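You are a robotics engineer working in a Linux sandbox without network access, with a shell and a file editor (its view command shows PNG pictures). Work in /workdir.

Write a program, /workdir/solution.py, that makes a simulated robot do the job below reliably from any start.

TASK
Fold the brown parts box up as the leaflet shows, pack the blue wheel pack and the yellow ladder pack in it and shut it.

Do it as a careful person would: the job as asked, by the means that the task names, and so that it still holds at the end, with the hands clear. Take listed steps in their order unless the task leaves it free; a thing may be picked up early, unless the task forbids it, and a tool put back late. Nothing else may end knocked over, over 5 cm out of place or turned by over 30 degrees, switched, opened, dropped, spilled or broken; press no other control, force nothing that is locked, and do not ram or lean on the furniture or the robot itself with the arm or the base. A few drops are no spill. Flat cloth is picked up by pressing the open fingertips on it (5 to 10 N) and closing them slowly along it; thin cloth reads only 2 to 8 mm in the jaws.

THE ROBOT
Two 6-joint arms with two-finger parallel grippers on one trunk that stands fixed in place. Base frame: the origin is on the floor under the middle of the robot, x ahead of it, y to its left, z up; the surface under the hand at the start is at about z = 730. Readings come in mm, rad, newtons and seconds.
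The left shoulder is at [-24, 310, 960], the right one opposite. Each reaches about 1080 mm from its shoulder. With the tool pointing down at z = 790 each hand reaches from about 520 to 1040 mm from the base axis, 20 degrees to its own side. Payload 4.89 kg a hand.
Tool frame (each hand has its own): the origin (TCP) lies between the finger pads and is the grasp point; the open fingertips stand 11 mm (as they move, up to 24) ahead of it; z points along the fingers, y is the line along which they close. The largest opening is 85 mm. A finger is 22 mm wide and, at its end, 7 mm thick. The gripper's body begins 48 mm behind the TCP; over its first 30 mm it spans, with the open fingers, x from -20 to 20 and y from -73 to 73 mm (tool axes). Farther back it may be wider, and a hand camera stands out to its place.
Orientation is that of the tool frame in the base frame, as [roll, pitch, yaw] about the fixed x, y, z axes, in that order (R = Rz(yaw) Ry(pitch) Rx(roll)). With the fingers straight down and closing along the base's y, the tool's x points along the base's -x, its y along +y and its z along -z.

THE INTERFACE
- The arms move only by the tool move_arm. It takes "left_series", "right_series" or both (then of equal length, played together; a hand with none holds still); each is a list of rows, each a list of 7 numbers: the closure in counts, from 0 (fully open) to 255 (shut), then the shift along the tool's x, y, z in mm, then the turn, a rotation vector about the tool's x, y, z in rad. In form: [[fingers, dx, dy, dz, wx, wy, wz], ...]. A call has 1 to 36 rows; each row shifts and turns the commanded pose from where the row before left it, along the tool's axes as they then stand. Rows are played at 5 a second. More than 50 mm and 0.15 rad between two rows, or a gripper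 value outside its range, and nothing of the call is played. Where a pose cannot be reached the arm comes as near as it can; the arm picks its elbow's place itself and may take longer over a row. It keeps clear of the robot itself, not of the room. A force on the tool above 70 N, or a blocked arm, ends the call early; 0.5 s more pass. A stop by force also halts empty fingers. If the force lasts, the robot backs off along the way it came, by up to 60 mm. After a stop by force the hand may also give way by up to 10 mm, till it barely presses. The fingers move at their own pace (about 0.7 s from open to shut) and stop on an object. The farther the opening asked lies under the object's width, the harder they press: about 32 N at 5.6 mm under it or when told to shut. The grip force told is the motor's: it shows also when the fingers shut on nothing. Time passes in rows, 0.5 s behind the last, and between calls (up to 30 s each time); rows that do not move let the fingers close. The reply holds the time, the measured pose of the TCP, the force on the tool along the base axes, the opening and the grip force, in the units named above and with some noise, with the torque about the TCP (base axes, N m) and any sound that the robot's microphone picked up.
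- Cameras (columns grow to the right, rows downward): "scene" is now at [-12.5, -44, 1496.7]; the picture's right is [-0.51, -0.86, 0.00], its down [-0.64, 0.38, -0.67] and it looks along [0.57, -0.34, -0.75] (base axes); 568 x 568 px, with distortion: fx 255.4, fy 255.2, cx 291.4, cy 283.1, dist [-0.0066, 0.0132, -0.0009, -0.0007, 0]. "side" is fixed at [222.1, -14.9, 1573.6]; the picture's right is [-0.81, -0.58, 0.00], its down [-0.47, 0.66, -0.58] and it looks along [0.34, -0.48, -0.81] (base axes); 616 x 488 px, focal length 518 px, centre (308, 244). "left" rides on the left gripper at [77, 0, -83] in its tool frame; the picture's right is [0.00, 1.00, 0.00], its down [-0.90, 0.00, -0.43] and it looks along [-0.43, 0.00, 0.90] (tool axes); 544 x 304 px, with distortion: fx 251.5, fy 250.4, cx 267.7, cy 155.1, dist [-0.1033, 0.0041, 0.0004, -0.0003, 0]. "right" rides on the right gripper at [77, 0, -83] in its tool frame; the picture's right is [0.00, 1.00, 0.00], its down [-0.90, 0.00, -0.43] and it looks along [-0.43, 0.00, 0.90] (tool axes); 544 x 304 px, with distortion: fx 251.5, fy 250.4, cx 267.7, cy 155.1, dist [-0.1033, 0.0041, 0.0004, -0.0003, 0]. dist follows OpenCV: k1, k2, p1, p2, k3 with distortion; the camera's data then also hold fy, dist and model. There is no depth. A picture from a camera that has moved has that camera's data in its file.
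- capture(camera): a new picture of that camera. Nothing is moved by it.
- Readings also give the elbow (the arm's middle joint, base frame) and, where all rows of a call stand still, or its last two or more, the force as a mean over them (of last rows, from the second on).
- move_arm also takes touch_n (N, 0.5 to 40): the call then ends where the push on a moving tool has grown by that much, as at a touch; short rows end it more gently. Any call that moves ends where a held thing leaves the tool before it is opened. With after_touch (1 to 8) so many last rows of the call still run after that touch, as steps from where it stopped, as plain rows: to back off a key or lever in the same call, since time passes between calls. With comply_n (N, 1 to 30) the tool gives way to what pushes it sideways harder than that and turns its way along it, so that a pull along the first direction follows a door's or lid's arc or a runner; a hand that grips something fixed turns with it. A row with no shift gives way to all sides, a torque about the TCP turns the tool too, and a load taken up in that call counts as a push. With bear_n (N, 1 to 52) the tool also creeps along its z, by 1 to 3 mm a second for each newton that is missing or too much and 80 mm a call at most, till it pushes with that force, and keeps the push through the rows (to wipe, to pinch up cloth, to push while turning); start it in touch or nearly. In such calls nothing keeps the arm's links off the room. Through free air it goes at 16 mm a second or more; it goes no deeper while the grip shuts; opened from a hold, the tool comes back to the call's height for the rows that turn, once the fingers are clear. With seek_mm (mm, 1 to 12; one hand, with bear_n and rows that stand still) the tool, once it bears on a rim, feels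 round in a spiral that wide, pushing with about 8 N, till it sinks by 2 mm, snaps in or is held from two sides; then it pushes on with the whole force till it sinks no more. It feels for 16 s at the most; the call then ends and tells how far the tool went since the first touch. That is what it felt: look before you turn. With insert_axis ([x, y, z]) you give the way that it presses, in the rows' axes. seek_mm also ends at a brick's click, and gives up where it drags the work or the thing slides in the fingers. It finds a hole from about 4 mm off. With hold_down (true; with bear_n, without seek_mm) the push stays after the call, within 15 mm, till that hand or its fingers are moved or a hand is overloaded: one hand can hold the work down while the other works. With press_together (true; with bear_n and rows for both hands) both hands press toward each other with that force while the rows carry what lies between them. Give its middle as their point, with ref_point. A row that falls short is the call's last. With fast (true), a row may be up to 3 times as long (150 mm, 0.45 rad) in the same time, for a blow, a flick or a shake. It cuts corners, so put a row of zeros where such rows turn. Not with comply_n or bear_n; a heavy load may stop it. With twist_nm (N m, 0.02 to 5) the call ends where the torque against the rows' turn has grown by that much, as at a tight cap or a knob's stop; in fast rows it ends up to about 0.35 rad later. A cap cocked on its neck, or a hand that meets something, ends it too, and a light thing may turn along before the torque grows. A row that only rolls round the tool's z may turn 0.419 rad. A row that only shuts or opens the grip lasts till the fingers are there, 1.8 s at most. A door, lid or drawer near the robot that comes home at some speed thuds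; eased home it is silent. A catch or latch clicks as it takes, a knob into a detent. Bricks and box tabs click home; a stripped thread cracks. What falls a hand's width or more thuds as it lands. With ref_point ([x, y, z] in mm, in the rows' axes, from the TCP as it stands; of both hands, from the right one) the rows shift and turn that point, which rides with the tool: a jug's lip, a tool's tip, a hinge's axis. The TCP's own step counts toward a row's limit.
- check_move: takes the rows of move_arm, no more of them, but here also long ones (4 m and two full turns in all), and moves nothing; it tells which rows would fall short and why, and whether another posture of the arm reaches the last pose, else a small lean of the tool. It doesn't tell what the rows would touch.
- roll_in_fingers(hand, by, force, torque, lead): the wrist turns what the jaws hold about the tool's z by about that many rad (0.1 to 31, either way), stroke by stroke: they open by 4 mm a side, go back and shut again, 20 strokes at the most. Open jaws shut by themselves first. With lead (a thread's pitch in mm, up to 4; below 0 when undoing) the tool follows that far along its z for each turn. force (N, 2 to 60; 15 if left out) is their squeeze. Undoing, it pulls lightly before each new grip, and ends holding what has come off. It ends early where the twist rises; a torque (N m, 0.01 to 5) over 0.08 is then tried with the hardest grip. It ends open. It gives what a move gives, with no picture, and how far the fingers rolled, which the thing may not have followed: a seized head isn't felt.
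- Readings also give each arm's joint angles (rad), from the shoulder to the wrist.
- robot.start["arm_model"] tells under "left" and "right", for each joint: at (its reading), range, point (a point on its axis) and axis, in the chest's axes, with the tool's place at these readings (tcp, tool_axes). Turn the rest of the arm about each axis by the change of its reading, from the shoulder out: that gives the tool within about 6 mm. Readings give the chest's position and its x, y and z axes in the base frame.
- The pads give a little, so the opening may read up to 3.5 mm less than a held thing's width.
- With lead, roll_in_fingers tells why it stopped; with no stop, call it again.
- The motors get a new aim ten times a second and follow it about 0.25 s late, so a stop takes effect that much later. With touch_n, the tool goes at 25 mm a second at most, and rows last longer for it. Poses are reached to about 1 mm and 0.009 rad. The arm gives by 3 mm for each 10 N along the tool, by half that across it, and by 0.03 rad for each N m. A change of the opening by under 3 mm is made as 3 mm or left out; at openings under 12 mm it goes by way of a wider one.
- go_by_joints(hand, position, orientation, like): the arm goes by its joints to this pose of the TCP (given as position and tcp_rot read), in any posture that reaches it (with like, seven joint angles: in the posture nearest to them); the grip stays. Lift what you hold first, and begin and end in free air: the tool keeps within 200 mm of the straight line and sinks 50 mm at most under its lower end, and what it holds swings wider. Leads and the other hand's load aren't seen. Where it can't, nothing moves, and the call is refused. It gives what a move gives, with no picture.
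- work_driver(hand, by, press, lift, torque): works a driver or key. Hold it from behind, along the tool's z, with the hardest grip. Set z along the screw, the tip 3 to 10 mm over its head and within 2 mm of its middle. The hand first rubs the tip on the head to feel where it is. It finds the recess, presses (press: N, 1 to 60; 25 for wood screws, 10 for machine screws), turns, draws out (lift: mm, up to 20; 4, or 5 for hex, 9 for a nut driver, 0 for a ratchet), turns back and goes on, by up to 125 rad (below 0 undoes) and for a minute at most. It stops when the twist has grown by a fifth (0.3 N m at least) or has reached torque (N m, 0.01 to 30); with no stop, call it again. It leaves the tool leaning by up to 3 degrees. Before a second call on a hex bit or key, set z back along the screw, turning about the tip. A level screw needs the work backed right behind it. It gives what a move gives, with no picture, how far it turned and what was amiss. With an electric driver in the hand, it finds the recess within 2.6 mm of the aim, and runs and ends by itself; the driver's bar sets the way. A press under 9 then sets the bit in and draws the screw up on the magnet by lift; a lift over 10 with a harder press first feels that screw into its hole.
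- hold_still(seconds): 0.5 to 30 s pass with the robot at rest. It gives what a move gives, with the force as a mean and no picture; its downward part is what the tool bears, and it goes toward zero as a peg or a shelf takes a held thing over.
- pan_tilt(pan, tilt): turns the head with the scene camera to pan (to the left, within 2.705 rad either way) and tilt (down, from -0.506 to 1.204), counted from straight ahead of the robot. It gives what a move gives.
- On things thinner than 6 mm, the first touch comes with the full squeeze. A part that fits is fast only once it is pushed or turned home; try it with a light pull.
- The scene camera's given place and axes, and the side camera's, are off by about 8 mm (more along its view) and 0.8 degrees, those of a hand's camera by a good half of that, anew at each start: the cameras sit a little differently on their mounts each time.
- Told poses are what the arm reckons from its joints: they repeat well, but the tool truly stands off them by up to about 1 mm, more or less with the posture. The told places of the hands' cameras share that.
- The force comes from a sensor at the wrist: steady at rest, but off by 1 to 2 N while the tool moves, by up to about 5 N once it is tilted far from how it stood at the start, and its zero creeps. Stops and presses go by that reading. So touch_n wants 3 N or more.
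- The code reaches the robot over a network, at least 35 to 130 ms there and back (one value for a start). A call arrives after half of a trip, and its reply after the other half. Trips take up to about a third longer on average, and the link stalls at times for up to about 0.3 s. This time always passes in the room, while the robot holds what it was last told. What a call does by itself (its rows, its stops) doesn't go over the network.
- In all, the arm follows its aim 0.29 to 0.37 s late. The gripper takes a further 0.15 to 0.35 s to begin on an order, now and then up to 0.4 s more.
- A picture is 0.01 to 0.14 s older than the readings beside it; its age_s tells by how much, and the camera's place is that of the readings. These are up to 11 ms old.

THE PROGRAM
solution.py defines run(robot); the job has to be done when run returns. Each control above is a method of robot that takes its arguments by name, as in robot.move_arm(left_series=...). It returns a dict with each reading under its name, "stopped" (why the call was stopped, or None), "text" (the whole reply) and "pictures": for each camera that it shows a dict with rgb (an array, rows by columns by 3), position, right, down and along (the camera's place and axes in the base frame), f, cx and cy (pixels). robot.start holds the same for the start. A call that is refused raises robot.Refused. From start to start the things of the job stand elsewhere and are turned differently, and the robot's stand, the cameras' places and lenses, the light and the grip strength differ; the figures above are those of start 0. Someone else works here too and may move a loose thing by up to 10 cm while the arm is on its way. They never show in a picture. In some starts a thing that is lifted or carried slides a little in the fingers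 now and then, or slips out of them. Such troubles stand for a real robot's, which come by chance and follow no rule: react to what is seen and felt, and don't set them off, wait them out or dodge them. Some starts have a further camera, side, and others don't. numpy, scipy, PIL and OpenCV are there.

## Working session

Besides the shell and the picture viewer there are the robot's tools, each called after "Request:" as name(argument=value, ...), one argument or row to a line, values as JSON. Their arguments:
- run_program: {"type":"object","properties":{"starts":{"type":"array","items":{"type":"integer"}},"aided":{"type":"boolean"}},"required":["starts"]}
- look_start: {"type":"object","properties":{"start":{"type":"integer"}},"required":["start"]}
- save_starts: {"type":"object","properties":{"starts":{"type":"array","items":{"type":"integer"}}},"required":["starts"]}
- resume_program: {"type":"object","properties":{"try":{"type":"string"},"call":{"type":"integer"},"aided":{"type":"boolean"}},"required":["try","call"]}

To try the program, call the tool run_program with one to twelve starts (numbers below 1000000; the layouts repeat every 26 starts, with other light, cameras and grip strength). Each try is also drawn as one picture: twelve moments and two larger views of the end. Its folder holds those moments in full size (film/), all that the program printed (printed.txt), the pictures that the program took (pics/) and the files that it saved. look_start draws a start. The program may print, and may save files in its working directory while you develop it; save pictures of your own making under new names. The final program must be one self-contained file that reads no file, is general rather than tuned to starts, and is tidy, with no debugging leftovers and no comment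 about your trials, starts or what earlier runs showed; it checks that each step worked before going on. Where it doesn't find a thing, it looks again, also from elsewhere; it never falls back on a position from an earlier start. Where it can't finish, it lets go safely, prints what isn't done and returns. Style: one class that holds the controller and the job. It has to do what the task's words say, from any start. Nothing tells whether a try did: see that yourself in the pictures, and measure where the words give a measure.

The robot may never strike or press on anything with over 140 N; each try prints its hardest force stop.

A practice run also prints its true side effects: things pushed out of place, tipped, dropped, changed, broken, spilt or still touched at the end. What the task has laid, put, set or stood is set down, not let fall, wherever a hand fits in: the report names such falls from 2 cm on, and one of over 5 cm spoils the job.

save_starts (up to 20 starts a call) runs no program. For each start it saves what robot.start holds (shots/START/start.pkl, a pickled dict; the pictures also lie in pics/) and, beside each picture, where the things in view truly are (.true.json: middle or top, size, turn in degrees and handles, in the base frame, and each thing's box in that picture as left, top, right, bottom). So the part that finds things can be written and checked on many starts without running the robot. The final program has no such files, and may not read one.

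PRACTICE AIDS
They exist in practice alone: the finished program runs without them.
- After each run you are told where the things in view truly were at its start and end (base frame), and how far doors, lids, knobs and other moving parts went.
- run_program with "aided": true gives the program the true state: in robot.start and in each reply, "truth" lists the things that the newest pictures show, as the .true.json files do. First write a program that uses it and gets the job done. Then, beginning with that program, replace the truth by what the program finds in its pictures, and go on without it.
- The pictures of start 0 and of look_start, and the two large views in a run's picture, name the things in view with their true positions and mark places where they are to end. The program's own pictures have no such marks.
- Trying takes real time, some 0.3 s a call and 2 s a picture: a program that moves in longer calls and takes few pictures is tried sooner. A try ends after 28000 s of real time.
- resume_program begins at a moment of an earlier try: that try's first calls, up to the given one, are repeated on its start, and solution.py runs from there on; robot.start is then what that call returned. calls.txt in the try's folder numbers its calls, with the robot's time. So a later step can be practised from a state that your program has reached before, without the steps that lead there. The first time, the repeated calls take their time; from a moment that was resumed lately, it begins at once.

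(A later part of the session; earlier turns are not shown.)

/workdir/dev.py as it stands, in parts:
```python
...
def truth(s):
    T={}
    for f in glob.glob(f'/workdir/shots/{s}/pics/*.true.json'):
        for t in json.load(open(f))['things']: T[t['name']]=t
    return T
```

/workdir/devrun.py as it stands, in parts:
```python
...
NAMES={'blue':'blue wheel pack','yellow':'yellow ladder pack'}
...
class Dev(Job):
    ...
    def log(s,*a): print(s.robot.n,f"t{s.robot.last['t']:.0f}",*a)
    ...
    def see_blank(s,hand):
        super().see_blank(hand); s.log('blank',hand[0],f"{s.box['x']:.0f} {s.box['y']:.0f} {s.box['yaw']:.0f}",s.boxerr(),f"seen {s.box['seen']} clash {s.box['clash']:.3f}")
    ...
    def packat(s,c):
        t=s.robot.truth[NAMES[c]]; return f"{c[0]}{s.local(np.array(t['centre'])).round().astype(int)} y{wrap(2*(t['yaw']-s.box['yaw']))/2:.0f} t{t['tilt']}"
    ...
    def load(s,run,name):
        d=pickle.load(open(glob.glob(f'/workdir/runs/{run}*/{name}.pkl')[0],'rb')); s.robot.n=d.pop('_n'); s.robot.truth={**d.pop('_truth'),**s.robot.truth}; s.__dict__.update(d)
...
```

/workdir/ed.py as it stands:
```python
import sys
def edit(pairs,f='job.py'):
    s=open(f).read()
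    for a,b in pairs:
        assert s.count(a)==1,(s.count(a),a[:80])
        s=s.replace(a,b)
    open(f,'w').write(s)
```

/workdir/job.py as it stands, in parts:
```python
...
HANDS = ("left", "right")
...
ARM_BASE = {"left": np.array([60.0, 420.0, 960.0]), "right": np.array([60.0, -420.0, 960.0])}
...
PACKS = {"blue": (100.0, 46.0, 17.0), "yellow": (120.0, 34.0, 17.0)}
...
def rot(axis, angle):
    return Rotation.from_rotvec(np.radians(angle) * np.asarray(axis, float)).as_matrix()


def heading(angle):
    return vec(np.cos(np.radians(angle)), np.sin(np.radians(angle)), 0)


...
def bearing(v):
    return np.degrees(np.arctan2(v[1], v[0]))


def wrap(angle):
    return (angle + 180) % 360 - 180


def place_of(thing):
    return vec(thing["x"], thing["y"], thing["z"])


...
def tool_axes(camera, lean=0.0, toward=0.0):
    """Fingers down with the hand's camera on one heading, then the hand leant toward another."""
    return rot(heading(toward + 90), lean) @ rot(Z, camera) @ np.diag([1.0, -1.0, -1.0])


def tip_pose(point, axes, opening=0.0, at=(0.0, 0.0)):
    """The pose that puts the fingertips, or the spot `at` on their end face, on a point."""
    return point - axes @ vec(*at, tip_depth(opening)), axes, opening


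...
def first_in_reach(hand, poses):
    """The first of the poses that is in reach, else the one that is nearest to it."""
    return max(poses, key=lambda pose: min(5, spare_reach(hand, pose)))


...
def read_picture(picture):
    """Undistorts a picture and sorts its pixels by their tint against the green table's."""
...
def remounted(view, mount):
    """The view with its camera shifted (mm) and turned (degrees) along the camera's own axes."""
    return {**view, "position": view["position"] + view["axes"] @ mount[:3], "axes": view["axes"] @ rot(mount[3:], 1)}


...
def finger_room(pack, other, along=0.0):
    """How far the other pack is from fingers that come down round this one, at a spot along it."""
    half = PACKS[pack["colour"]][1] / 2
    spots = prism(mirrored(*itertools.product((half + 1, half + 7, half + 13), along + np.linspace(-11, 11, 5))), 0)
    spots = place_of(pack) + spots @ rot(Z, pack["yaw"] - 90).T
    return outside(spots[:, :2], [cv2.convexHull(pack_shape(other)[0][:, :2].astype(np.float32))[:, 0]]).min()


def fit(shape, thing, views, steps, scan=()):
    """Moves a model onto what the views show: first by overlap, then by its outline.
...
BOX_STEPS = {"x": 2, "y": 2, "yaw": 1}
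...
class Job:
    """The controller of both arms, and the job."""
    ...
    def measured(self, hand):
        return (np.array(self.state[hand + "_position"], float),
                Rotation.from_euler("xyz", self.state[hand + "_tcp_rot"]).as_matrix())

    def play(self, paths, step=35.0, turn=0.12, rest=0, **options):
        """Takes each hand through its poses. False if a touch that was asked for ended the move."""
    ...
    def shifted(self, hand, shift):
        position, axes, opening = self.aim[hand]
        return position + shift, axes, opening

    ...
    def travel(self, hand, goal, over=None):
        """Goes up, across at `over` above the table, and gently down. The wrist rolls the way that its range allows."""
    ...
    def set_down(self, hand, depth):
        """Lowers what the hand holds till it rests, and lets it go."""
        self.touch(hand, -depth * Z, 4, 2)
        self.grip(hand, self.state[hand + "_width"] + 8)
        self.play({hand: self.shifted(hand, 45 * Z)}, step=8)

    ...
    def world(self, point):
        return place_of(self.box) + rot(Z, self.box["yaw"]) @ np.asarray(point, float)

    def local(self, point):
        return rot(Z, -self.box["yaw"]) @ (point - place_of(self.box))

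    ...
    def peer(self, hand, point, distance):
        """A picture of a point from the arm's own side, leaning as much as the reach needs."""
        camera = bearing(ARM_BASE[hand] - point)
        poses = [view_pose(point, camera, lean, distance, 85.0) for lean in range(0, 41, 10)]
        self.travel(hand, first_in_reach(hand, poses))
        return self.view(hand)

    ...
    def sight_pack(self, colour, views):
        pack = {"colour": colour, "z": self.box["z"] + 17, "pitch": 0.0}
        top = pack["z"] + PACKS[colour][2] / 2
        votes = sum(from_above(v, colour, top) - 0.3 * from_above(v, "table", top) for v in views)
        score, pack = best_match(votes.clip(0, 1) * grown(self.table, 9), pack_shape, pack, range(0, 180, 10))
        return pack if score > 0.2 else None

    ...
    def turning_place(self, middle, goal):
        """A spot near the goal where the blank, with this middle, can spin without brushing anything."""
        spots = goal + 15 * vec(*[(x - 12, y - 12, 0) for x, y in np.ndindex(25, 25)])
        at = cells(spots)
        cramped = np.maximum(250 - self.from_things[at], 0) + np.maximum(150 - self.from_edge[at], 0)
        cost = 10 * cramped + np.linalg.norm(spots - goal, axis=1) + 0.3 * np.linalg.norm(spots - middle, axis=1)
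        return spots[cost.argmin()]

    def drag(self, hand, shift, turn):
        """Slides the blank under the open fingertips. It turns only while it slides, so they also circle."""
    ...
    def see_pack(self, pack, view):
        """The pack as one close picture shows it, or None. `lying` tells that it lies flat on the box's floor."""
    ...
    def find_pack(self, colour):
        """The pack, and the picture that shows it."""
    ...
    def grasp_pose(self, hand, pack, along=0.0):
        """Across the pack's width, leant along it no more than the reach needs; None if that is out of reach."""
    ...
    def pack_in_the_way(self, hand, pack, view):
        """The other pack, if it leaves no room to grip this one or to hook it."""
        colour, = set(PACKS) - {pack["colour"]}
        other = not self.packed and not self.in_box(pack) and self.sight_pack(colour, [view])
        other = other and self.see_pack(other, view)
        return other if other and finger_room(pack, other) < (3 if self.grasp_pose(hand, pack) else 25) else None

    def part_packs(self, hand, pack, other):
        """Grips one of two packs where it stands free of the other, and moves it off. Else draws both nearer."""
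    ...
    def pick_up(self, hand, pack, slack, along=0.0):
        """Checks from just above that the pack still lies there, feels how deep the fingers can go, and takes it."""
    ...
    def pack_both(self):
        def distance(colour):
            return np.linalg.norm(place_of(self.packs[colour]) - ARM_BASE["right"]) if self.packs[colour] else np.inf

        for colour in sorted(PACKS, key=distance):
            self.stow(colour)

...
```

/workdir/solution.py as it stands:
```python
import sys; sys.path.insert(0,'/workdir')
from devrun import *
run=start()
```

Request:
run_program(
  starts=[111,44,114,116],
  aided=true,
)

```text
start 111: the program ran to its end; ended at 920 s after 371 calls; force stops 0; side effects: none; picture: runs/069_start111/film.png
truly, at the start (base frame, mm): brown parts box middle [479.0, -319.0, 731.0], turned -38.0 degrees; blue wheel pack middle [497.0, -554.0, 747.0], turned 0.0 degrees; brown parts box inside top [480.0, -318.0, 733.0], turned -38.0 degrees; yellow ladder pack middle [498.0, -644.0, 747.0], turned 0.0 degrees; brown parts box right front ear middle [507.0, -450.0, 731.0], turned to -0.0 degrees (shut 90.0, open 0.0); brown parts box inner wall middle [396.0, -423.0, 731.0], turned to 0.0 degrees (shut 90.0, open 0.0); brown parts box wall top middle [412.0, -404.0, 731.0], turned to -0.0 degrees (shut 90.0, open 0.0); brown parts box front wall middle [427.0, -384.0, 731.0], turned to -0.0 degrees (shut 90.0, open 0.0); spares project board middle [497.0, -599.0, 734.0], turned 0.0 degrees; brown parts box right side middle [560.0, -383.0, 731.0], turned to 0.0 degrees (shut 90.0, open 0.0); brown parts box left lid wing middle [508.0, -133.0, 731.0], turned to 0.0 degrees (shut 90.0, open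 0.0); brown parts box left back ear middle [449.0, -190.0, 731.0], turned to 0.0 degrees (shut 90.0, open 0.0); brown parts box left front ear middle [345.0, -322.0, 731.0], turned to -0.0 degrees (shut 90.0, open 0.0); brown parts box lid flap middle [625.0, -135.0, 731.0], turned to 0.0 degrees (shut 90.0, open 0.0); brown parts box lid middle [579.0, -192.0, 731.0], turned to -0.0 degrees (shut 90.0, open 0.0); brown parts box right back ear middle [611.0, -318.0, 731.0], turned to 0.0 degrees (shut 90.0, open 0.0)
truly, at the end (base frame, mm): brown parts box middle [496.0, -58.0, 731.0], turned -87.0 degrees; blue wheel pack middle [473.0, -62.0, 741.0], turned 93.0 degrees; brown parts box inside top [497.0, -58.0, 733.0], turned -87.0 degrees; yellow ladder pack middle [520.0, -59.0, 741.0], turned 93.0 degrees; brown parts box right lid wing middle [504.0, -135.0, 758.0], turned to 89.8 degrees (shut 90.0, open 0.0); brown parts box left lid wing middle [496.0, 19.0, 758.0], turned to 90.3 degrees (shut 90.0, open 0.0); brown parts box right side middle [500.0, -139.0, 753.0], turned to 89.8 degrees (shut 90.0, open 0.0); brown parts box left side middle [492.0, 24.0, 753.0], turned to 89.4 degrees (shut 90.0, open 0.0); brown parts box right back ear middle [557.0, -112.0, 753.0], turned to 89.3 degrees (shut 90.0, open 0.0); brown parts box left back ear middle [551.0, 2.0, 753.0], turned to 89.3 degrees (shut 90.0, open 0.0); brown parts box lid middle [503.0, -58.0, 774.0], turned to 93.4 degrees (shut 90.0, open 0.0); brown parts box right front ear middle [440.0, -115.0, 753.0], turned to 89.5 degrees (shut 90.0, open 0.0); brown parts box left front ear middle [435.0, -6.0, 753.0], turned to 89.5 degrees (shut 90.0, open 0.0); brown parts box wall top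 middle [437.0, -61.0, 775.0], turned to 81.4 degrees (shut 90.0, open 0.0); brown parts box back wall middle [558.0, -55.0, 753.0], turned to 87.0 degrees (shut 90.0, open 0.0); brown parts box lid flap middle [446.0, -60.0, 757.0], turned to 86.1 degrees (shut 90.0, open 0.0)
truly, parts that move: brown parts box right front ear turns from 90 (shut) to 0 (open) degrees: -0 at the start, -78.8 to 141.3 on the way, 89.5 at the end; brown parts box inner wall turns from 90 (shut) to 0 (open) degrees: 0 at the start, 0 to 109.3 on the way, 97.5 at the end; brown parts box wall top turns from 90 (shut) to 0 (open) degrees: -0 at the start, -0 to 96.8 on the way, 81.4 at the end; brown parts box front wall turns from 90 (shut) to 0 (open) degrees: -0 at the start, -0 to 91.4 on the way, 89.4 at the end; brown parts box right side turns from 90 (shut) to 0 (open) degrees: 0 at the start, 0 to 161.1 on the way, 89.8 at the end; brown parts box left lid wing turns from 90 (shut) to 0 (open) degrees: 0 at the start, 0 to 172 on the way, 90.3 at the end; brown parts box left back ear turns from 90 (shut) to 0 (open) degrees: 0 at the start, -77.6 to 163.3 on the way, 89.3 at the end; brown parts box left front ear turns from 90 (shut) to 0 (open) degrees: -0 at the start, -77.6 to 145.9 on the way, 89.5 at the end

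start 44: the program ran to its end; ended at 927 s after 386 calls; force stops 0; side effects: none; picture: runs/069_start44/film.png
truly, at the start (base frame, mm): brown parts box middle [638.0, 221.0, 731.0], turned 27.0 degrees; blue wheel pack middle [839.0, -114.0, 747.0], turned 144.0 degrees; brown parts box inside top [637.0, 223.0, 733.0], turned 27.0 degrees; yellow ladder pack middle [892.0, -41.0, 747.0], turned 144.0 degrees; brown parts box back wall middle [601.0, 296.0, 731.0], turned to -0.0 degrees (shut 90.0, open 0.0); brown parts box lid middle [565.0, 365.0, 731.0], turned to -0.0 degrees (shut 90.0, open 0.0); brown parts box left back ear middle [509.0, 249.0, 731.0], turned to 0.0 degrees (shut 90.0, open 0.0); brown parts box left lid wing middle [481.0, 326.0, 731.0], turned to 0.0 degrees (shut 90.0, open 0.0); brown parts box right back ear middle [693.0, 342.0, 731.0], turned to 0.0 degrees (shut 90.0, open 0.0); brown parts box right lid wing middle [647.0, 410.0, 731.0], turned to 0.0 degrees (shut 90.0, open 0.0); brown parts box lid flap middle [532.0, 431.0, 731.0], turned to 0.0 degrees (shut 90.0, open 0.0); brown parts box left side middle [546.0, 175.0, 731.0], turned to 0.0 degrees (shut 90.0, open 0.0); brown parts box right side middle [730.0, 268.0, 731.0], turned to 0.0 degrees (shut 90.0, open 0.0); brown parts box front wall middle [676.0, 147.0, 731.0], turned to -0.0 degrees (shut 90.0, open 0.0); brown parts box left front ear middle [585.0, 99.0, 731.0], turned to -0.0 degrees (shut 90.0, open 0.0); brown parts box wall top middle [687.0, 125.0, 731.0], turned to -0.0 degrees (shut 90.0, open 0.0)
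truly, at the end (base frame, mm): brown parts box middle [600.0, 172.0, 731.0], turned -76.0 degrees; blue wheel pack middle [584.0, 163.0, 741.0], turned -74.0 degrees; brown parts box inside top [601.0, 172.0, 733.0], turned -76.0 degrees; yellow ladder pack middle [624.0, 179.0, 741.0], turned -76.0 degrees; brown parts box right lid wing middle [623.0, 98.0, 760.0], turned to 88.9 degrees (shut 90.0, open 0.0); brown parts box left lid wing middle [585.0, 247.0, 760.0], turned to 89.7 degrees (shut 90.0, open 0.0); brown parts box right side middle [619.0, 92.0, 753.0], turned to 90.0 degrees (shut 90.0, open 0.0); brown parts box left side middle [580.0, 251.0, 753.0], turned to 89.0 degrees (shut 90.0, open 0.0); brown parts box right back ear middle [670.0, 130.0, 753.0], turned to 89.3 degrees (shut 90.0, open 0.0); brown parts box left back ear middle [642.0, 242.0, 753.0], turned to 89.3 degrees (shut 90.0, open 0.0); brown parts box lid middle [607.0, 173.0, 775.0], turned to 92.0 degrees (shut 90.0, open 0.0); brown parts box right front ear middle [556.0, 105.0, 753.0], turned to 89.5 degrees (shut 90.0, open 0.0); brown parts box left front ear middle [530.0, 210.0, 753.0], turned to 89.5 degrees (shut 90.0, open 0.0); brown parts box wall top middle [543.0, 157.0, 775.0], turned to 81.2 degrees (shut 90.0, open 0.0); brown parts box back wall middle [660.0, 187.0, 753.0], turned to 86.9 degrees (shut 90.0, open 0.0); brown parts box lid flap middle [551.0, 159.0, 759.0], turned to 87.2 degrees (shut 90.0, open 0.0)
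truly, parts that move: brown parts box back wall turns from 90 (shut) to 0 (open) degrees: -0 at the start, -0.9 to 91.1 on the way, 86.9 at the end; brown parts box lid turns from 90 (shut) to 0 (open) degrees: -0 at the start, -0.2 to 92 on the way, 92 at the end; brown parts box left back ear turns from 90 (shut) to 0 (open) degrees: 0 at the start, -77.5 to 162.3 on the way, 89.3 at the end; brown parts box left lid wing turns from 90 (shut) to 0 (open) degrees: 0 at the start, 0 to 171.7 on the way, 89.7 at the end; brown parts box right back ear turns from 90 (shut) to 0 (open) degrees: 0 at the start, -78.2 to 158.3 on the way, 89.3 at the end; brown parts box right lid wing turns from 90 (shut) to 0 (open) degrees: 0 at the start, 0 to 170 on the way, 88.9 at the end; brown parts box lid flap turns from 90 (shut) to 0 (open) degrees: 0 at the start, 0 to 108.6 on the way, 87.2 at the end; brown parts box left side turns from 90 (shut) to 0 (open) degrees: 0 at the start, 0 to 160.6 on the way, 89 at the end

start 114: the program ran to its end; ended at 1007 s after 452 calls; force stops 0; side effects: none; picture: runs/069_start114/film.png
truly, at the start (base frame, mm): brown parts box middle [631.0, 99.0, 731.0], turned 16.0 degrees; blue wheel pack middle [884.0, 35.0, 747.0], turned 64.0 degrees; brown parts box inside top [631.0, 101.0, 733.0], turned 16.0 degrees; yellow ladder pack middle [965.0, -4.0, 747.0], turned 64.0 degrees; brown parts box lid middle [587.0, 255.0, 731.0], turned to -0.0 degrees (shut 90.0, open 0.0); brown parts box back wall middle [608.0, 179.0, 731.0], turned to -0.0 degrees (shut 90.0, open 0.0); brown parts box right lid wing middle [676.0, 282.0, 731.0], turned to 0.0 degrees (shut 90.0, open 0.0); brown parts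 box lid flap middle [567.0, 325.0, 731.0], turned to 0.0 degrees (shut 90.0, open 0.0); brown parts box right back ear middle [708.0, 207.0, 731.0], turned to 0.0 degrees (shut 90.0, open 0.0); brown parts box left lid wing middle [497.0, 232.0, 731.0], turned to 0.0 degrees (shut 90.0, open 0.0); brown parts box left back ear middle [510.0, 151.0, 731.0], turned to 0.0 degrees (shut 90.0, open 0.0); brown parts box inner wall middle [667.0, -28.0, 731.0], turned to 0.0 degrees (shut 90.0, open 0.0); brown parts box right side middle [730.0, 127.0, 731.0], turned to 0.0 degrees (shut 90.0, open 0.0); brown parts box wall top middle [661.0, -5.0, 731.0], turned to -0.0 degrees (shut 90.0, open 0.0); brown parts box left side middle [532.0, 71.0, 731.0], turned to 0.0 degrees (shut 90.0, open 0.0); brown parts box left front ear middle [555.0, -11.0, 731.0], turned to -0.0 degrees (shut 90.0, open 0.0)
truly, at the end (base frame, mm): brown parts box middle [548.0, 182.0, 731.0], turned -71.0 degrees; blue wheel pack middle [531.0, 169.0, 741.0], turned 113.0 degrees; brown parts box inside top [550.0, 182.0, 733.0], turned -71.0 degrees; yellow ladder pack middle [573.0, 191.0, 741.0], turned 109.0 degrees; brown parts box left lid wing middle [527.0, 256.0, 757.0], turned to 90.2 degrees (shut 90.0, open 0.0); brown parts box right lid wing middle [578.0, 111.0, 757.0], turned to 89.5 degrees (shut 90.0, open 0.0); brown parts box left side middle [521.0, 259.0, 753.0], turned to 89.5 degrees (shut 90.0, open 0.0); brown parts box right side middle [575.0, 105.0, 753.0], turned to 89.9 degrees (shut 90.0, open 0.0); brown parts box left back ear middle [584.0, 255.0, 753.0], turned to 89.5 degrees (shut 90.0, open 0.0); brown parts box right back ear middle [622.0, 147.0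, 753.0], turned to 89.3 degrees (shut 90.0, open 0.0); brown parts box lid middle [555.0, 184.0, 772.0], turned to 94.8 degrees (shut 90.0, open 0.0); brown parts box left front ear middle [475.0, 214.0, 753.0], turned to 89.5 degrees (shut 90.0, open 0.0); brown parts box right front ear middle [511.0, 111.0, 753.0], turned to 89.5 degrees (shut 90.0, open 0.0); brown parts box wall top middle [493.0, 163.0, 775.0], turned to 81.5 degrees (shut 90.0, open 0.0); brown parts box back wall middle [607.0, 203.0, 753.0], turned to 87.2 degrees (shut 90.0, open 0.0); brown parts box lid flap middle [501.0, 165.0, 753.0], turned to 84.7 degrees (shut 90.0, open 0.0)
truly, parts that move: brown parts box lid turns from 90 (shut) to 0 (open) degrees: -0 at the start, -0.1 to 94.8 on the way, 94.8 at the end; brown parts box back wall turns from 90 (shut) to 0 (open) degrees: -0 at the start, -0.9 to 90.6 on the way, 87.2 at the end; brown parts box right lid wing turns from 90 (shut) to 0 (open) degrees: 0 at the start, 0 to 172 on the way, 89.5 at the end; brown parts box lid flap turns from 90 (shut) to 0 (open) degrees: 0 at the start, 0 to 109 on the way, 84.7 at the end; brown parts box right back ear turns from 90 (shut) to 0 (open) degrees: 0 at the start, -77.3 to 160.6 on the way, 89.3 at the end; brown parts box left lid wing turns from 90 (shut) to 0 (open) degrees: 0 at the start, 0 to 172 on the way, 90.2 at the end; brown parts box left back ear turns from 90 (shut) to 0 (open) degrees: 0 at the start, -78.6 to 164.4 on the way, 89.5 at the end; brown parts box inner wall turns from 90 (shut) to 0 (open) degrees: 0 at the start, 0 to 107.4 on the way, 97.4 at the end

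start 116: the program ran to its end; ended at 852 s after 362 calls; force stops 0; side effects: none; picture: runs/069_start116/film.png
truly, at the start (base frame, mm): brown parts box middle [576.0, -307.0, 731.0], turned -78.0 degrees; blue wheel pack middle [517.0, -711.0, 747.0], turned -170.0 degrees; brown parts box inside top [578.0, -307.0, 733.0], turned -78.0 degrees; yellow ladder pack middle [502.0, -623.0, 747.0], turned -170.0 degrees; brown parts box left back ear middle [636.0, -189.0, 731.0], turned to 0.0 degrees (shut 90.0, open 0.0); brown parts box left side middle [555.0, -206.0, 731.0], turned to 0.0 degrees (shut 90.0, open 0.0); brown parts box left lid wing middle [718.0, -182.0, 731.0], turned to 0.0 degrees (shut 90.0, open 0.0); brown parts box left front ear middle [472.0, -224.0, 731.0], turned to -0.0 degrees (shut 90.0, open 0.0); brown parts box back wall middle [658.0, -290.0, 731.0], turned to -0.0 degrees (shut 90.0, open 0.0); brown parts box lid middle [734.0, -274.0, 731.0], turned to -0.0 degrees (shut 90.0, open 0.0); spares project board middle [510.0, -667.0, 734.0], turned -170.0 degrees; brown parts box front wall middle [495.0, -324.0, 731.0], turned to -0.0 degrees (shut 90.0, open 0.0); brown parts box lid flap middle [806.0, -258.0, 731.0], turned to 0.0 degrees (shut 90.0, open 0.0); brown parts box wall top middle [471.0, -329.0, 731.0], turned to -0.0 degrees (shut 90.0, open 0.0); brown parts box inner wall middle [447.0, -334.0, 731.0], turned to 0.0 degrees (shut 90.0, open 0.0); brown parts box right back ear middle [678.0, -390.0, 731.0], turned to 0.0 degrees (shut 90.0, open 0.0)
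truly, at the end (base frame, mm): brown parts box middle [531.0, -66.0, 731.0], turned -90.0 degrees; blue wheel pack middle [551.0, -67.0, 741.0], turned -91.0 degrees; brown parts box inside top [532.0, -66.0, 733.0], turned -90.0 degrees; yellow ladder pack middle [509.0, -67.0, 741.0], turned -90.0 degrees; brown parts box right lid wing middle [536.0, -143.0, 757.0], turned to 90.1 degrees (shut 90.0, open 0.0); brown parts box left lid wing middle [535.0, 11.0, 757.0], turned to 89.9 degrees (shut 90.0, open 0.0); brown parts box right side middle [531.0, -147.0, 753.0], turned to 90.2 degrees (shut 90.0, open 0.0); brown parts box left side middle [530.0, 16.0, 753.0], turned to 89.6 degrees (shut 90.0, open 0.0); brown parts box right back ear middle [589.0, -123.0, 753.0], turned to 89.4 degrees (shut 90.0, open 0.0); brown parts box left back ear middle [589.0, -8.0, 753.0], turned to 89.3 degrees (shut 90.0, open 0.0); brown parts box lid middle [538.0, -66.0, 773.0], turned to 94.0 degrees (shut 90.0, open 0.0); brown parts box right front ear middle [472.0, -120.0, 753.0], turned to 89.5 degrees (shut 90.0, open 0.0); brown parts box left front ear middle [472.0, -12.0, 753.0], turned to 89.5 degrees (shut 90.0, open 0.0); brown parts box wall top middle [472.0, -66.0, 775.0], turned to 82.2 degrees (shut 90.0, open 0.0); brown parts box back wall middle [593.0, -66.0, 753.0], turned to 87.1 degrees (shut 90.0, open 0.0); brown parts box lid flap middle [480.0, -66.0, 755.0], turned to 85.5 degrees (shut 90.0, open 0.0)
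truly, parts that move: brown parts box left back ear turns from 90 (shut) to 0 (open) degrees: 0 at the start, -78.7 to 158.4 on the way, 89.3 at the end; brown parts box left side turns from 90 (shut) to 0 (open) degrees: 0 at the start, 0 to 160.9 on the way, 89.6 at the end; brown parts box left lid wing turns from 90 (shut) to 0 (open) degrees: 0 at the start, 0 to 172 on the way, 89.9 at the end; brown parts box left front ear turns from 90 (shut) to 0 (open) degrees: -0 at the start, -78.8 to 145.4 on the way, 89.5 at the end; brown parts box back wall turns from 90 (shut) to 0 (open) degrees: -0 at the start, -0.8 to 90.6 on the way, 87.1 at the end; brown parts box lid turns from 90 (shut) to 0 (open) degrees: -0 at the start, -0.1 to 94 on the way, 94 at the end; brown parts box front wall turns from 90 (shut) to 0 (open) degrees: -0 at the start, -0 to 91.5 on the way, 89.4 at the end; brown parts box lid flap turns from 90 (shut) to 0 (open) degrees: 0 at the start, 0 to 109.4 on the way, 85.5 at the end
```

```bash
cd /workdir && cp job.py job_v7.py && python summ.py 069 | cut -c1-300; for n in 111 114; do echo; sed -n '/== 14/,/== 15/p' runs/069_start$n/log.txt | cut -c1-130 | grep -v " look \| measure "; done; grep -c "drag" runs/069*/log.txt
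```

```text
## 069_start111
  blanks 6 worst [1.4, 1.5, 0.8] 510 -60 -89 0:6 cal(-0.2,-1.5,0.6,-0.0) 2:64 3:82 4:100 5:114 6:128 FW=26/27 7:139 FW=97/90 8:168 click 9:172 10:187 11:201 12:214 13:249 BW=34/36 LID=2/-0 14:261 b y b b b b y y y y y(5,8) 15:347 BW=85/87 LID=94/93 16:371 END FW=89 FL=86 LID=93 BW=87
## 069_start114
   305 t720 pack yellow ok seen 369 clash 0.06 pitch -4 err[ 7.3  0.8 -9.7] 3.1 tilt0 at[318. 321.  17.]
     MOVED blue wheel pack 25 call 307 t725 near 88 travel pick_up stow
   308 t725 pack blue ok seen 348 clash 0.04 pitch -10 err[ -2.4   6.4 -11.2] 1.6 tilt0 at[276. 277.  17.]
   313 t732 pack yellow ok seen 318 clash 0.05 pitch -11 err[ 11.   -0.  -14.1] 6.9 tilt0 at[318. 321.  17.]
   323 t748 pack yellow ok seen 352 clash 0.06 pitch -5 err[  9.5   2.6 -12.3] 3.6 tilt0 at[319. 322.  17.]
   333 t764 pack yellow ok seen 337 clash 0.07 pitch -6 err[  9.7   1.7 -12.4] 3.8 tilt0 at[319. 322.  17.]
   401 t889 measure True err(-2.1,3.7,0.6,1.0) seen 395 clash 0.001
  blanks 11 worst [2.1, 3.7, 1.5] 540 180 -73 0:6 cal(-0.2,-1.7,0.6,1.2) 2:103 3:121 4:139 5:153 6:167 FW=26/25 7:178 FW=91/90 8:207 click 9:211 10:226 11:240 12:253 13:288 BW=34/35 LID=1/-0 14:300 b y(-4,-10) b(-10,-11) b y(-11,-14) b b y(-5,-12) b b y(-6,-12) b b b b b y y y y y 15:428 BW=87/87 LI
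## 069_start116
  blanks 5 worst [1.0, 1.4, 0.7] 520 -60 -89 0:6 cal(0.0,-0.1,0.2,0.2) 2:55 3:73 4:91 5:105 6:119 FW=29/28 7:130 FW=89/90 8:159 click 9:163 10:178 11:192 12:205 13:240 BW=35/36 14:252 y b y y y y b b b b b 15:338 BW=86/87 LID=94/94 16:362 END BW=87 LID=94 FW=89 FL=86
## 069_start44
   281 t703 pack yellow ok seen 281 clash 0.05 pitch 2 err[ 12.4   7.3 -15.7] -1.1 tilt0 at[279. 232.  16.]
   323 t785 pack yellow ok seen 296 clash 0.04 pitch 6 err[  7.5   4.4 -13.6] -2.4 tilt0 at[278. 231.  16.]
  blanks 8 worst [2.9, 0.9, 0.8] 590 180 -78 0:6 cal(-1.6,-0.3,1.3,0.5) 2:79 3:97 4:115 5:129 6:143 FW=22/22 7:154 FW=90/90 8:183 click 9:187 10:202 11:216 12:229 13:264 BW=36/36 14:276 b y(2,-16) b b b b y(6,-14) y y y(5,9) y(3,8) 15:362 BW=85/87 LID=94/92 16:386 END BW=87 LID=92 FL=87 FW=89

261 t678 == 14 stand the box up
265 t689 pack blue ok seen 399 clash 0.02 pitch 6 err[-0.1  0.3  7.1] -0.7 tilt0 at[496. -23.  17.]
266 t690 pack yellow ok seen 443 clash 0.04 pitch -4 err[-0.7 -2.7 -6.1] 1.4 tilt0 at[586. -27.  17.]
269 t695 pack blue ok seen 398 clash 0.02 pitch 4 err[-0.5 -0.3  2.9] -0.4 tilt0 at[496. -23.  17.]
277 t711 pack blue ok seen 545 clash 0.01 pitch 1 err[-0.3  2.2 -1.4] -0.2 tilt0 at[-1.  1. 63.]
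289 t736 pack blue ok seen 438 clash 0.03 pitch -3 err[ 0.3  0.5 -0.9] 0.4 tilt0 at[ 4.  2. 11.]
303 t765 pack blue ok seen 451 clash 0.02 pitch 1 err[-0.3 -0.3  2.1] -0.7 tilt0 at[  3. -16.  11.]
308 t774 pack yellow ok seen 438 clash 0.03 pitch 3 err[-1.3 -0.3  1.4] -0.6 tilt0 at[586. -25.  17.]
312 t780 pack yellow ok seen 414 clash 0.02 pitch 3 err[ 0.2 -0.5  0.5] -0.3 tilt0 at[586. -25.  17.]
320 t796 pack yellow ok seen 562 clash 0.02 pitch 0 err[-0.6  1.3 -1.6] -0.2 tilt0 at[ 0. 35. 64.]
332 t820 pack yellow ok seen 463 clash 0.03 pitch 4 err[-1.7  0.3  7.2] -1.3 tilt0 at[ 3. 37. 11.]
346 t849 pack yellow ok seen 470 clash 0.03 pitch 5 err[-0.8 -0.3  8.4] -1.4 tilt0 at[ 3. 24. 11.]
347 t851 == 15 pack both packs

300 t709 == 14 stand the box up
304 t718 pack blue ok seen 404 clash 0.03 pitch 2 err[-2.2  0.7  3.3] 0.5 tilt0 at[253. 259.  17.]
305 t720 pack yellow ok seen 369 clash 0.06 pitch -4 err[ 7.3  0.8 -9.7] 3.1 tilt0 at[318. 321.  17.]
  MOVED blue wheel pack 25 call 307 t725 near 88 travel pick_up stow
308 t725 pack blue ok seen 348 clash 0.04 pitch -10 err[ -2.4   6.4 -11.2] 1.6 tilt0 at[276. 277.  17.]
312 t730 pack blue ok seen 392 clash 0.03 pitch 2 err[-2.9  1.1  4.4] 0.3 tilt0 at[285. 283.  17.]
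313 t732 pack yellow ok seen 318 clash 0.05 pitch -11 err[ 11.   -0.  -14.1] 6.9 tilt0 at[318. 321.  17.]
316 t736 pack blue ok seen 406 clash 0.02 pitch 2 err[-1.3 -0.8  1.3] 0.8 tilt0 at[285. 283.  17.]
322 t746 pack blue ok seen 393 clash 0.03 pitch 2 err[-2.4 -0.1  2.7] 0.6 tilt0 at[285. 283.  17.]
323 t748 pack yellow ok seen 352 clash 0.06 pitch -5 err[  9.5   2.6 -12.3] 3.6 tilt0 at[319. 322.  17.]
326 t752 pack blue ok seen 398 clash 0.03 pitch 2 err[-1.3 -0.7  1.4] 0.7 tilt0 at[285. 283.  17.]
332 t762 pack blue ok seen 395 clash 0.03 pitch 2 err[-3.1 -0.2  3.5] 0.7 tilt0 at[285. 283.  17.]
333 t764 pack yellow ok seen 337 clash 0.07 pitch -6 err[  9.7   1.7 -12.4] 3.8 tilt0 at[319. 322.  17.]
336 t768 pack blue ok seen 414 clash 0.02 pitch 2 err[-1.3 -0.7  1.7] 0.8 tilt0 at[285. 283.  17.]
344 t782 pack blue ok seen 275 clash 0.01 pitch 5 err[-2.9  1.3  1. ] 1.3 tilt0 at[-2.  1. 64.]
356 t805 pack blue ok seen 414 clash 0.03 pitch -3 err[-0.5  1.  -1.4] 1.1 tilt0 at[ 3.  3. 11.]
370 t833 pack blue ok seen 428 clash 0.03 pitch 0 err[-1.2 -0.3  0.1] 1.1 tilt0 at[  5. -10.  11.]
384 t861 pack blue ok seen 412 clash 0.03 pitch -2 err[-0.8  0.2 -1.4] 1.1 tilt0 at[  6. -17.  11.]
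389 t868 pack yellow ok seen 402 clash 0.04 pitch -1 err[ 4.   2.3 -7.3] 1.6 tilt0 at[318. 333.  17.]
393 t875 pack yellow ok seen 504 clash 0.02 pitch -0 err[-0.3  1.9 -1.8] 1.0 tilt0 at[318. 333.  17.]
401 t889 pack yellow ok seen 317 clash 0.01 pitch 0 err[-1.9  2.1 -3.1] 1.2 tilt0 at[ 3. 36. 66.]
413 t912 pack yellow ok seen 435 clash 0.04 pitch 5 err[-3.  -0.8  7.8] -0.5 tilt0 at[ 1. 41. 11.]
427 t940 pack yellow ok seen 462 clash 0.03 pitch 4 err[-1.6 -0.4  6.5] 0.3 tilt0 at[ 1. 25. 11.]
428 t942 == 15 pack both packs
runs/069_start111/log.txt:1
runs/069_start114/log.txt:0
runs/069_start116/log.txt:1
runs/069_start44/log.txt:0
```

```bash
cd /workdir && for r in 069_start114 069_start44 069_start111 061_start70 058_start36 066_start51; do echo $r $(grep "work place" runs/$r/log.txt | cut -d' ' -f5-); grep " blank [lr]" runs/$r/log.txt | awk '{printf "%s(%s %s %s) ",$2,$5,$6,$7}'; echo; done
```

```text
069_start114 540 180 -73
t5(623 100 16) t24(584 151 14) t48(517 128 -24) t61(521 130 -24) t76(543 140 -24) t94(510 126 -38) t110(552 152 -38) t133(498 157 -70) t152(541 169 -74) t166(539 179 -73) 
069_start44 590 180 -78
t4(631 225 27) t24(655 160 27) t45(618 134 10) t71(566 115 -34) t88(604 150 -35) t114(569 178 -82) t134(592 173 -77) 
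069_start111 510 -60 -89
t6(487 -322 322) t32(532 -145 320) t49(529 -92 318) t84(523 -52 252) t104(505 -61 273) 
061_start70 600 170 -84
t5(639 219 27) t22(662 167 27) t59(598 187 -77) t76(600 173 -84) 
058_start36 530 180 -73
t5(620 98 16) t23(573 153 12) t55(517 172 -65) t73(527 177 -74) 
066_start51 570 160 -79
t5(638 84 97) t23(647 157 95) t64(574 119 -34) t85(558 159 -77) t102(568 149 -79) t117(570 159 -79) 
```

```bash
cd /workdir && grep " blank [lr]" runs/069_start114/log.txt | cut -c1-90; sed -n 16,34p runs/069_start114/calls.txt | awk '{printf "%s:%s%s ",$1,$2,($4=="capture"?"c":"")}'; cat runs/060_start44/solution.py
```

```text
3 t5 blank l 623 100 16 err(-7.4,3.0,0.5,-0.4) seen 674 clash 0.000
15 t24 blank l 584 151 14 err(-8.0,2.2,0.5,-0.0) seen 730 clash 0.000
23 t48 blank l 517 128 -24 err(-6.1,-2.7,0.5,0.3) seen 564 clash 0.000
31 t61 blank l 521 130 -24 err(-7.3,-2.2,0.5,-0.0) seen 661 clash 0.000
39 t76 blank l 543 140 -24 err(-6.9,-2.2,-0.5,-0.2) seen 690 clash 0.000
47 t94 blank l 510 126 -38 err(-5.7,-4.1,0.5,-0.1) seen 599 clash 0.000
55 t110 blank l 552 152 -38 err(-6.2,-4.0,-0.5,-0.4) seen 736 clash 0.000
63 t133 blank l 498 157 -70 err(-2.3,-7.3,-0.5,-0.0) seen 609 clash 0.000
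71 t152 blank l 541 169 -74 err(-1.5,-6.2,0.5,0.2) seen 657 clash 0.000
79 t166 blank l 539 179 -73 err(-2.0,-7.4,0.5,0.2) seen 663 clash 0.000
16:27.8 17:30.2 18:32.5 19:33.8 20:44.7 21:46.1 22:48.3 23:48.4c 24:50.7 25:53.1 26:55.3 27:56.5 28:57.7 29:59.2 30:61.4 31:61.5c 32:63.8 33:66.3 34:68.5 def run(robot):
    print(robot.start['text'][:1300])
```

```bash
cd /workdir && cat > solution.py <<'E'
import sys; sys.path.insert(0,'/workdir')
from devrun import *
def run(robot):
    j=Dev(robot); j.load('069_start114','cp0'); s=j
    s.aim={h:(*s.measured(h),85.0) for h in HANDS}; s.box.update(x=517,y=128,yaw=-24)
    s.log=lambda *a:0
    def say(kw):
        r=j.robot.last
        print(len(kw['left_series']),s.local(np.array(r['left_position'])),r['left_force'],r['left_width'],r['left_grasp_force'],(r['stopped'] or '')[11:110])
    s.see_blank('left')
    j.robot.verbose=say
    goal=place_of(s.work_place)+40*heading(s.work_place['yaw']+90); middle=s.world((0,40,0))
    shift=s.turning_place(middle,goal)-middle; turn=wrap(s.work_place['yaw']-s.box['yaw']); print(shift,turn)
    s.drag('left',shift/0.8,turn/0.45)
E
```

```text
(no output)
```

Request:
resume_program(
  try="069_start114",
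  call=23,
  aided=true,
)

```text
start 114: the program ran to its end; ended at 65 s after 8 calls; force stops 0; side effects: none; picture: runs/070_start114/film.png
truly, at the start (base frame, mm): brown parts box middle [631.0, 99.0, 731.0], turned 16.0 degrees; blue wheel pack middle [884.0, 35.0, 747.0], turned 64.0 degrees; brown parts box inside top [631.0, 101.0, 733.0], turned 16.0 degrees; yellow ladder pack middle [965.0, -4.0, 747.0], turned 64.0 degrees; brown parts box lid middle [587.0, 255.0, 731.0], turned to -0.0 degrees (shut 90.0, open 0.0); brown parts box back wall middle [608.0, 179.0, 731.0], turned to -0.0 degrees (shut 90.0, open 0.0); brown parts box right lid wing middle [676.0, 282.0, 731.0], turned to 0.0 degrees (shut 90.0, open 0.0); brown parts box lid flap middle [567.0, 325.0, 731.0], turned to 0.0 degrees (shut 90.0, open 0.0); brown parts box right back ear middle [708.0, 207.0, 731.0], turned to 0.0 degrees (shut 90.0, open 0.0); brown parts box left lid wing middle [497.0, 232.0, 731.0], turned to 0.0 degrees (shut 90.0, open 0.0); brown parts box left back ear middle [510.0, 151.0, 731.0], turned to 0.0 degrees (shut 90.0, open 0.0); brown parts box inner wall middle [667.0, -28.0, 731.0], turned to 0.0 degrees (shut 90.0, open 0.0); brown parts box right side middle [730.0, 127.0, 731.0], turned to 0.0 degrees (shut 90.0, open 0.0); brown parts box wall top middle [661.0, -5.0, 731.0], turned to -0.0 degrees (shut 90.0, open 0.0); brown parts box left side middle [532.0, 71.0, 731.0], turned to 0.0 degrees (shut 90.0, open 0.0); brown parts box left front ear middle [555.0, -11.0, 731.0], turned to -0.0 degrees (shut 90.0, open 0.0)
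truly, at the end (base frame, mm): brown parts box middle [496.0, 118.0, 731.0], turned -38.0 degrees; blue wheel pack middle [884.0, 35.0, 747.0], turned 64.0 degrees; brown parts box inside top [497.0, 119.0, 733.0], turned -38.0 degrees; yellow ladder pack middle [965.0, -4.0, 747.0], turned 64.0 degrees; brown parts box back wall middle [547.0, 183.0, 731.0], turned to 0.0 degrees (shut 90.0, open 0.0); brown parts box left side middle [415.0, 182.0, 732.0], turned to 1.3 degrees (shut 90.0, open 0.0); brown parts box left back ear middle [466.0, 247.0, 732.0], turned to 1.3 degrees (shut 90.0, open 0.0); brown parts box front wall middle [444.0, 53.0, 732.0], turned to 0.2 degrees (shut 90.0, open 0.0); brown parts box right side middle [577.0, 54.0, 732.0], turned to 0.6 degrees (shut 90.0, open 0.0); brown parts box right back ear middle [628.0, 119.0, 732.0], turned to 0.7 degrees (shut 90.0, open 0.0); brown parts box lid middle [596.0, 245.0, 732.0], turned to 0.0 degrees (shut 90.0, open 0.0); brown parts box wall top middle [429.0, 33.0, 732.0], turned to 0.0 degrees (shut 90.0, open 0.0); brown parts box left front ear middle [362.0, 115.0, 732.0], turned to 0.0 degrees (shut 90.0, open 0.0); brown parts box left lid wing middle [525.0, 304.0, 732.0], turned to 0.7 degrees (shut 90.0, open 0.0); brown parts box inner wall middle [413.0, 14.0, 732.0], turned to 0.0 degrees (shut 90.0, open 0.0); brown parts box right front ear middle [524.0, -13.0, 732.0], turned to 0.0 degrees (shut 90.0, open 0.0)
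truly, parts that move: brown parts box lid turns from 90 (shut) to 0 (open) degrees: -0 at the start, -0 to -0 on the way, 0 at the end; brown parts box back wall turns from 90 (shut) to 0 (open) degrees: -0 at the start, -0 to 0.1 on the way, 0 at the end; brown parts box right lid wing turns from 90 (shut) to 0 (open) degrees: 0 at the start, 0 to 0.7 on the way, 0.7 at the end; brown parts box lid flap turns from 90 (shut) to 0 (open) degrees: 0 at the start, 0 to 0 on the way, -0 at the end; brown parts box right back ear turns from 90 (shut) to 0 (open) degrees: 0 at the start, 0 to 0.7 on the way, 0.7 at the end; brown parts box left lid wing turns from 90 (shut) to 0 (open) degrees: 0 at the start, 0 to 0.7 on the way, 0.7 at the end; brown parts box left back ear turns from 90 (shut) to 0 (open) degrees: 0 at the start, 0 to 1.3 on the way, 1.3 at the end; brown parts box inner wall turns from 90 (shut) to 0 (open) degrees: 0 at the start, 0 to 0 on the way, 0 at the end
[45.5 26.8  0. ] -48.650847226997115
11 [-4.4 33.7 69.2] [0.2, 0.3, 0.7] 85.0 0.0 
9 [-4.4 33.9 24.3] [0.7, -0.1, 0.2] 85.0 0.0 
11 [-4.5 33.6 14.2] [1.4, -0.3, 1.1] 85.0 0.1 row 9 (left hand): the force on the tool changed by as much as was asked; the commanded pose now li
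3 [-4.4 33.5 13.8] [-2.2, 0.8, 13.3] 85.8 0.3 
36 [-21.2  12.1  14. ] [1.0, 1.5, 3.1] 85.8 0.7 row 12 (left hand): the force on the tool changed by as much as was asked; the commanded pose now l
4 [-21.7  12.3  26.7] [0.6, -0.6, 0.1] 85.0 0.0
```

```bash
cd /workdir && python - <<'E'
from ed import edit
edit([
("]}, rest=2, touch_n=25)\n","]}, rest=2)\n"),
('''        other = other and self.see_pack(other, view)
        return other if other and finger_room(pack, other) < (3 if self.grasp_pose(hand, pack) else 25) else None
''','''        if not other:
            return None
        other = fit(pack_shape, {**other, "z": pack["z"]}, [view], BOX_STEPS)
        needed = 4 if self.grasp_pose(hand, pack) else 25
        return other if other["seen"] > 80 and finger_room(pack, other) < needed else None
'''),
])
E
cat > t_nb.py <<'E'
import pickle,glob,numpy as np
from job import *
from devrun import NAMES
out=[]
for d in sorted(glob.glob('runs/06[1679]*')):
    try: cp=pickle.load(open(d+'/cp14.pkl','rb')); P=pickle.load(open(d+'/pics.pkl','rb'))
    except FileNotFoundError: continue
    j=Job.__new__(Job); j.__dict__.update(cp)
    L=[l.split() for l in open(d+'/log.txt') if ' pack ' in l and ' ok ' in l]
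    ns=[int(L[0][0])] if L else []
    if '114' in d: ns+=[312,322]
    for n,cam,p,T in P:
        if n in ns:
            v=remounted(read_picture(p),cp['mounts'][cam]); c=L[0][3]; o,=set(PACKS)-{c}
            a=Job.see_pack(j,j.sight_pack(c,[v]),v); b=j.sight_pack(o,[v])
            if not b: out.append(f'{d[-8:]} none'); continue
            b=fit(pack_shape,{**b,'z':a['z']},[v],BOX_STEPS)
            t=[{'colour':k,**dict(zip('xyz',T[NAMES[k]]['centre'])),'yaw':T[NAMES[k]]['yaw'],'pitch':0} for k in(c,o)]
            out.append(f"{d[-3:]}:{finger_room(a,b):.0f}/{finger_room(*t):.0f}(s{b['seen']},{wrap(2*(b['yaw']-t[1]['yaw']))/2:.0f})")
print(*out)
E
python t_nb.py
```

```text
t38:37/36(s370,0) t40:38/37(s249,1) t41:35/37(s280,2) t42:38/37(s217,-1) t46:38/37(s227,-1) t70:36/37(s180,-1) t47:37/36(s193,-0) t51:39/37(s305,-0) t52:38/37(s265,-0) t53:37/37(s210,-0) t54:37/37(s259,-0) t55:36/38(s251,-1) t74:36/37(s374,1) t75:39/37(s314,-1) t95:38/38(s302,1) 111:33/37(s227,-0) 114:37/37(s194,0) 114:-6/-4(s195,1) 114:-1/-2(s201,0) 116:37/36(s386,0) t44:37/37(s170,-0)
```

```bash
cd /workdir && cat > crowd.py <<'E'
from devrun import *
def true(s,c):
    t=s.robot.truth[NAMES[c]]; return {'colour':c,**dict(zip('xyz',t['centre'])),'yaw':t['yaw'],'pitch':0.0}
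def rel(s,c,o):
    a,b=true(s,c),true(s,o); d=rot(Z,-b['yaw'])@(place_of(a)-place_of(b))
    return f"along {d[0]:.0f} gap {abs(d[1])-40:.0f} turn {wrap(2*(a['yaw']-b['yaw']))/2:.0f} z {a['z']:.0f} {b['z']:.0f}"
def shove(s,hand,c,o,gap,at=0):
    a,b=true(s,c),true(s,o); v=heading(a['yaw']+90); v=v*np.sign(v@(place_of(b)-place_of(a))); by=v@(place_of(b)-place_of(a))-40-gap
    home=bearing(ARM_BASE[hand]-place_of(a)); cam=min((a['yaw'],a['yaw']+180),key=lambda y:abs(wrap(y-home)))
    spot=place_of(a)-(PACKS[c][1]/2+7+6)*v+at*heading(a['yaw'])
    p=first_in_reach(hand,[tip_pose(spot,tool_axes(cam,l,home)) for l in range(0,36,5)])
    s.travel(hand,p,over=60); s.play({hand:s.shifted(hand,(by+6)*v)},step=3,rest=2); s.play({hand:[s.shifted(hand,-5*v),s.shifted(hand,40*Z)]},step=5)
def arrange(s,c,o,along,gap,turn):
    s.find_pack(c); a,b=true(s,c),true(s,o); hand='right'
    if s.grasp_pose(hand,a) and s.pick_up(hand,a,12):
        v=heading(b['yaw']+90); v=v*np.sign(v@(place_of(a)-place_of(b))); goal=place_of(b)+along*heading(b['yaw'])+(40+22)*v
        r=rot(Z,wrap(2*(b['yaw']+turn-a['yaw']))/2); p,ax,op=s.aim[hand]; m=place_of(a)
        s.play({hand:(goal+r@(p-m)+(m-goal)[2]*Z,r@ax,op)},step=6); s.set_down(hand,24); s.packs[c]=None
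    s.peer(hand,place_of(b),250); shove(s,hand,c,o,gap); s.peer(hand,place_of(b),250); s.packs={k:true(s,k) for k in PACKS}
def test(run,cases,c,o,finish=True):
    def f(robot):
        s=Dev(robot); s.load(run,'cp14'); s.log=lambda *a:0; s.robot.watch=False
        pu=s.pick_up
        def spy(hand,a,slack,along=0.0):
            r=pu(hand,a,slack,along); print('  pick',a['colour'],along,r,round(s.state[hand+'_width'])); return r
        pn=s.pull_nearer
        def spy2(hand,a): print('  pull',a['colour']); pn(hand,a)
        for i,case in enumerate(cases):
            s.pick_up=pu; arrange(s,c,o,*case); s.pick_up=spy; s.pull_nearer=spy2; print(case,'set:',rel(s,c,o))
            if finish and i==len(cases)-1: break
            for _ in range(4):
                pack,view=s.find_pack(c); other=s.pack_in_the_way('right',pack,view); print('  now',rel(s,c,o),'crowded' if other else 'free')
                if not other: break
                s.part_packs('right',pack,other)
        if finish: s.pack_both(); print(s.packat('blue'),s.packat('yellow'))
    return f
E
cat > solution.py <<'E'
import sys; sys.path.insert(0,'/workdir')
from crowd import *
run=test('069_start111',[(0,0,0),(-26,5,11),(12,5,0),(0,8,-8)],'blue','yellow')
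E
```

```text
(no output)
```

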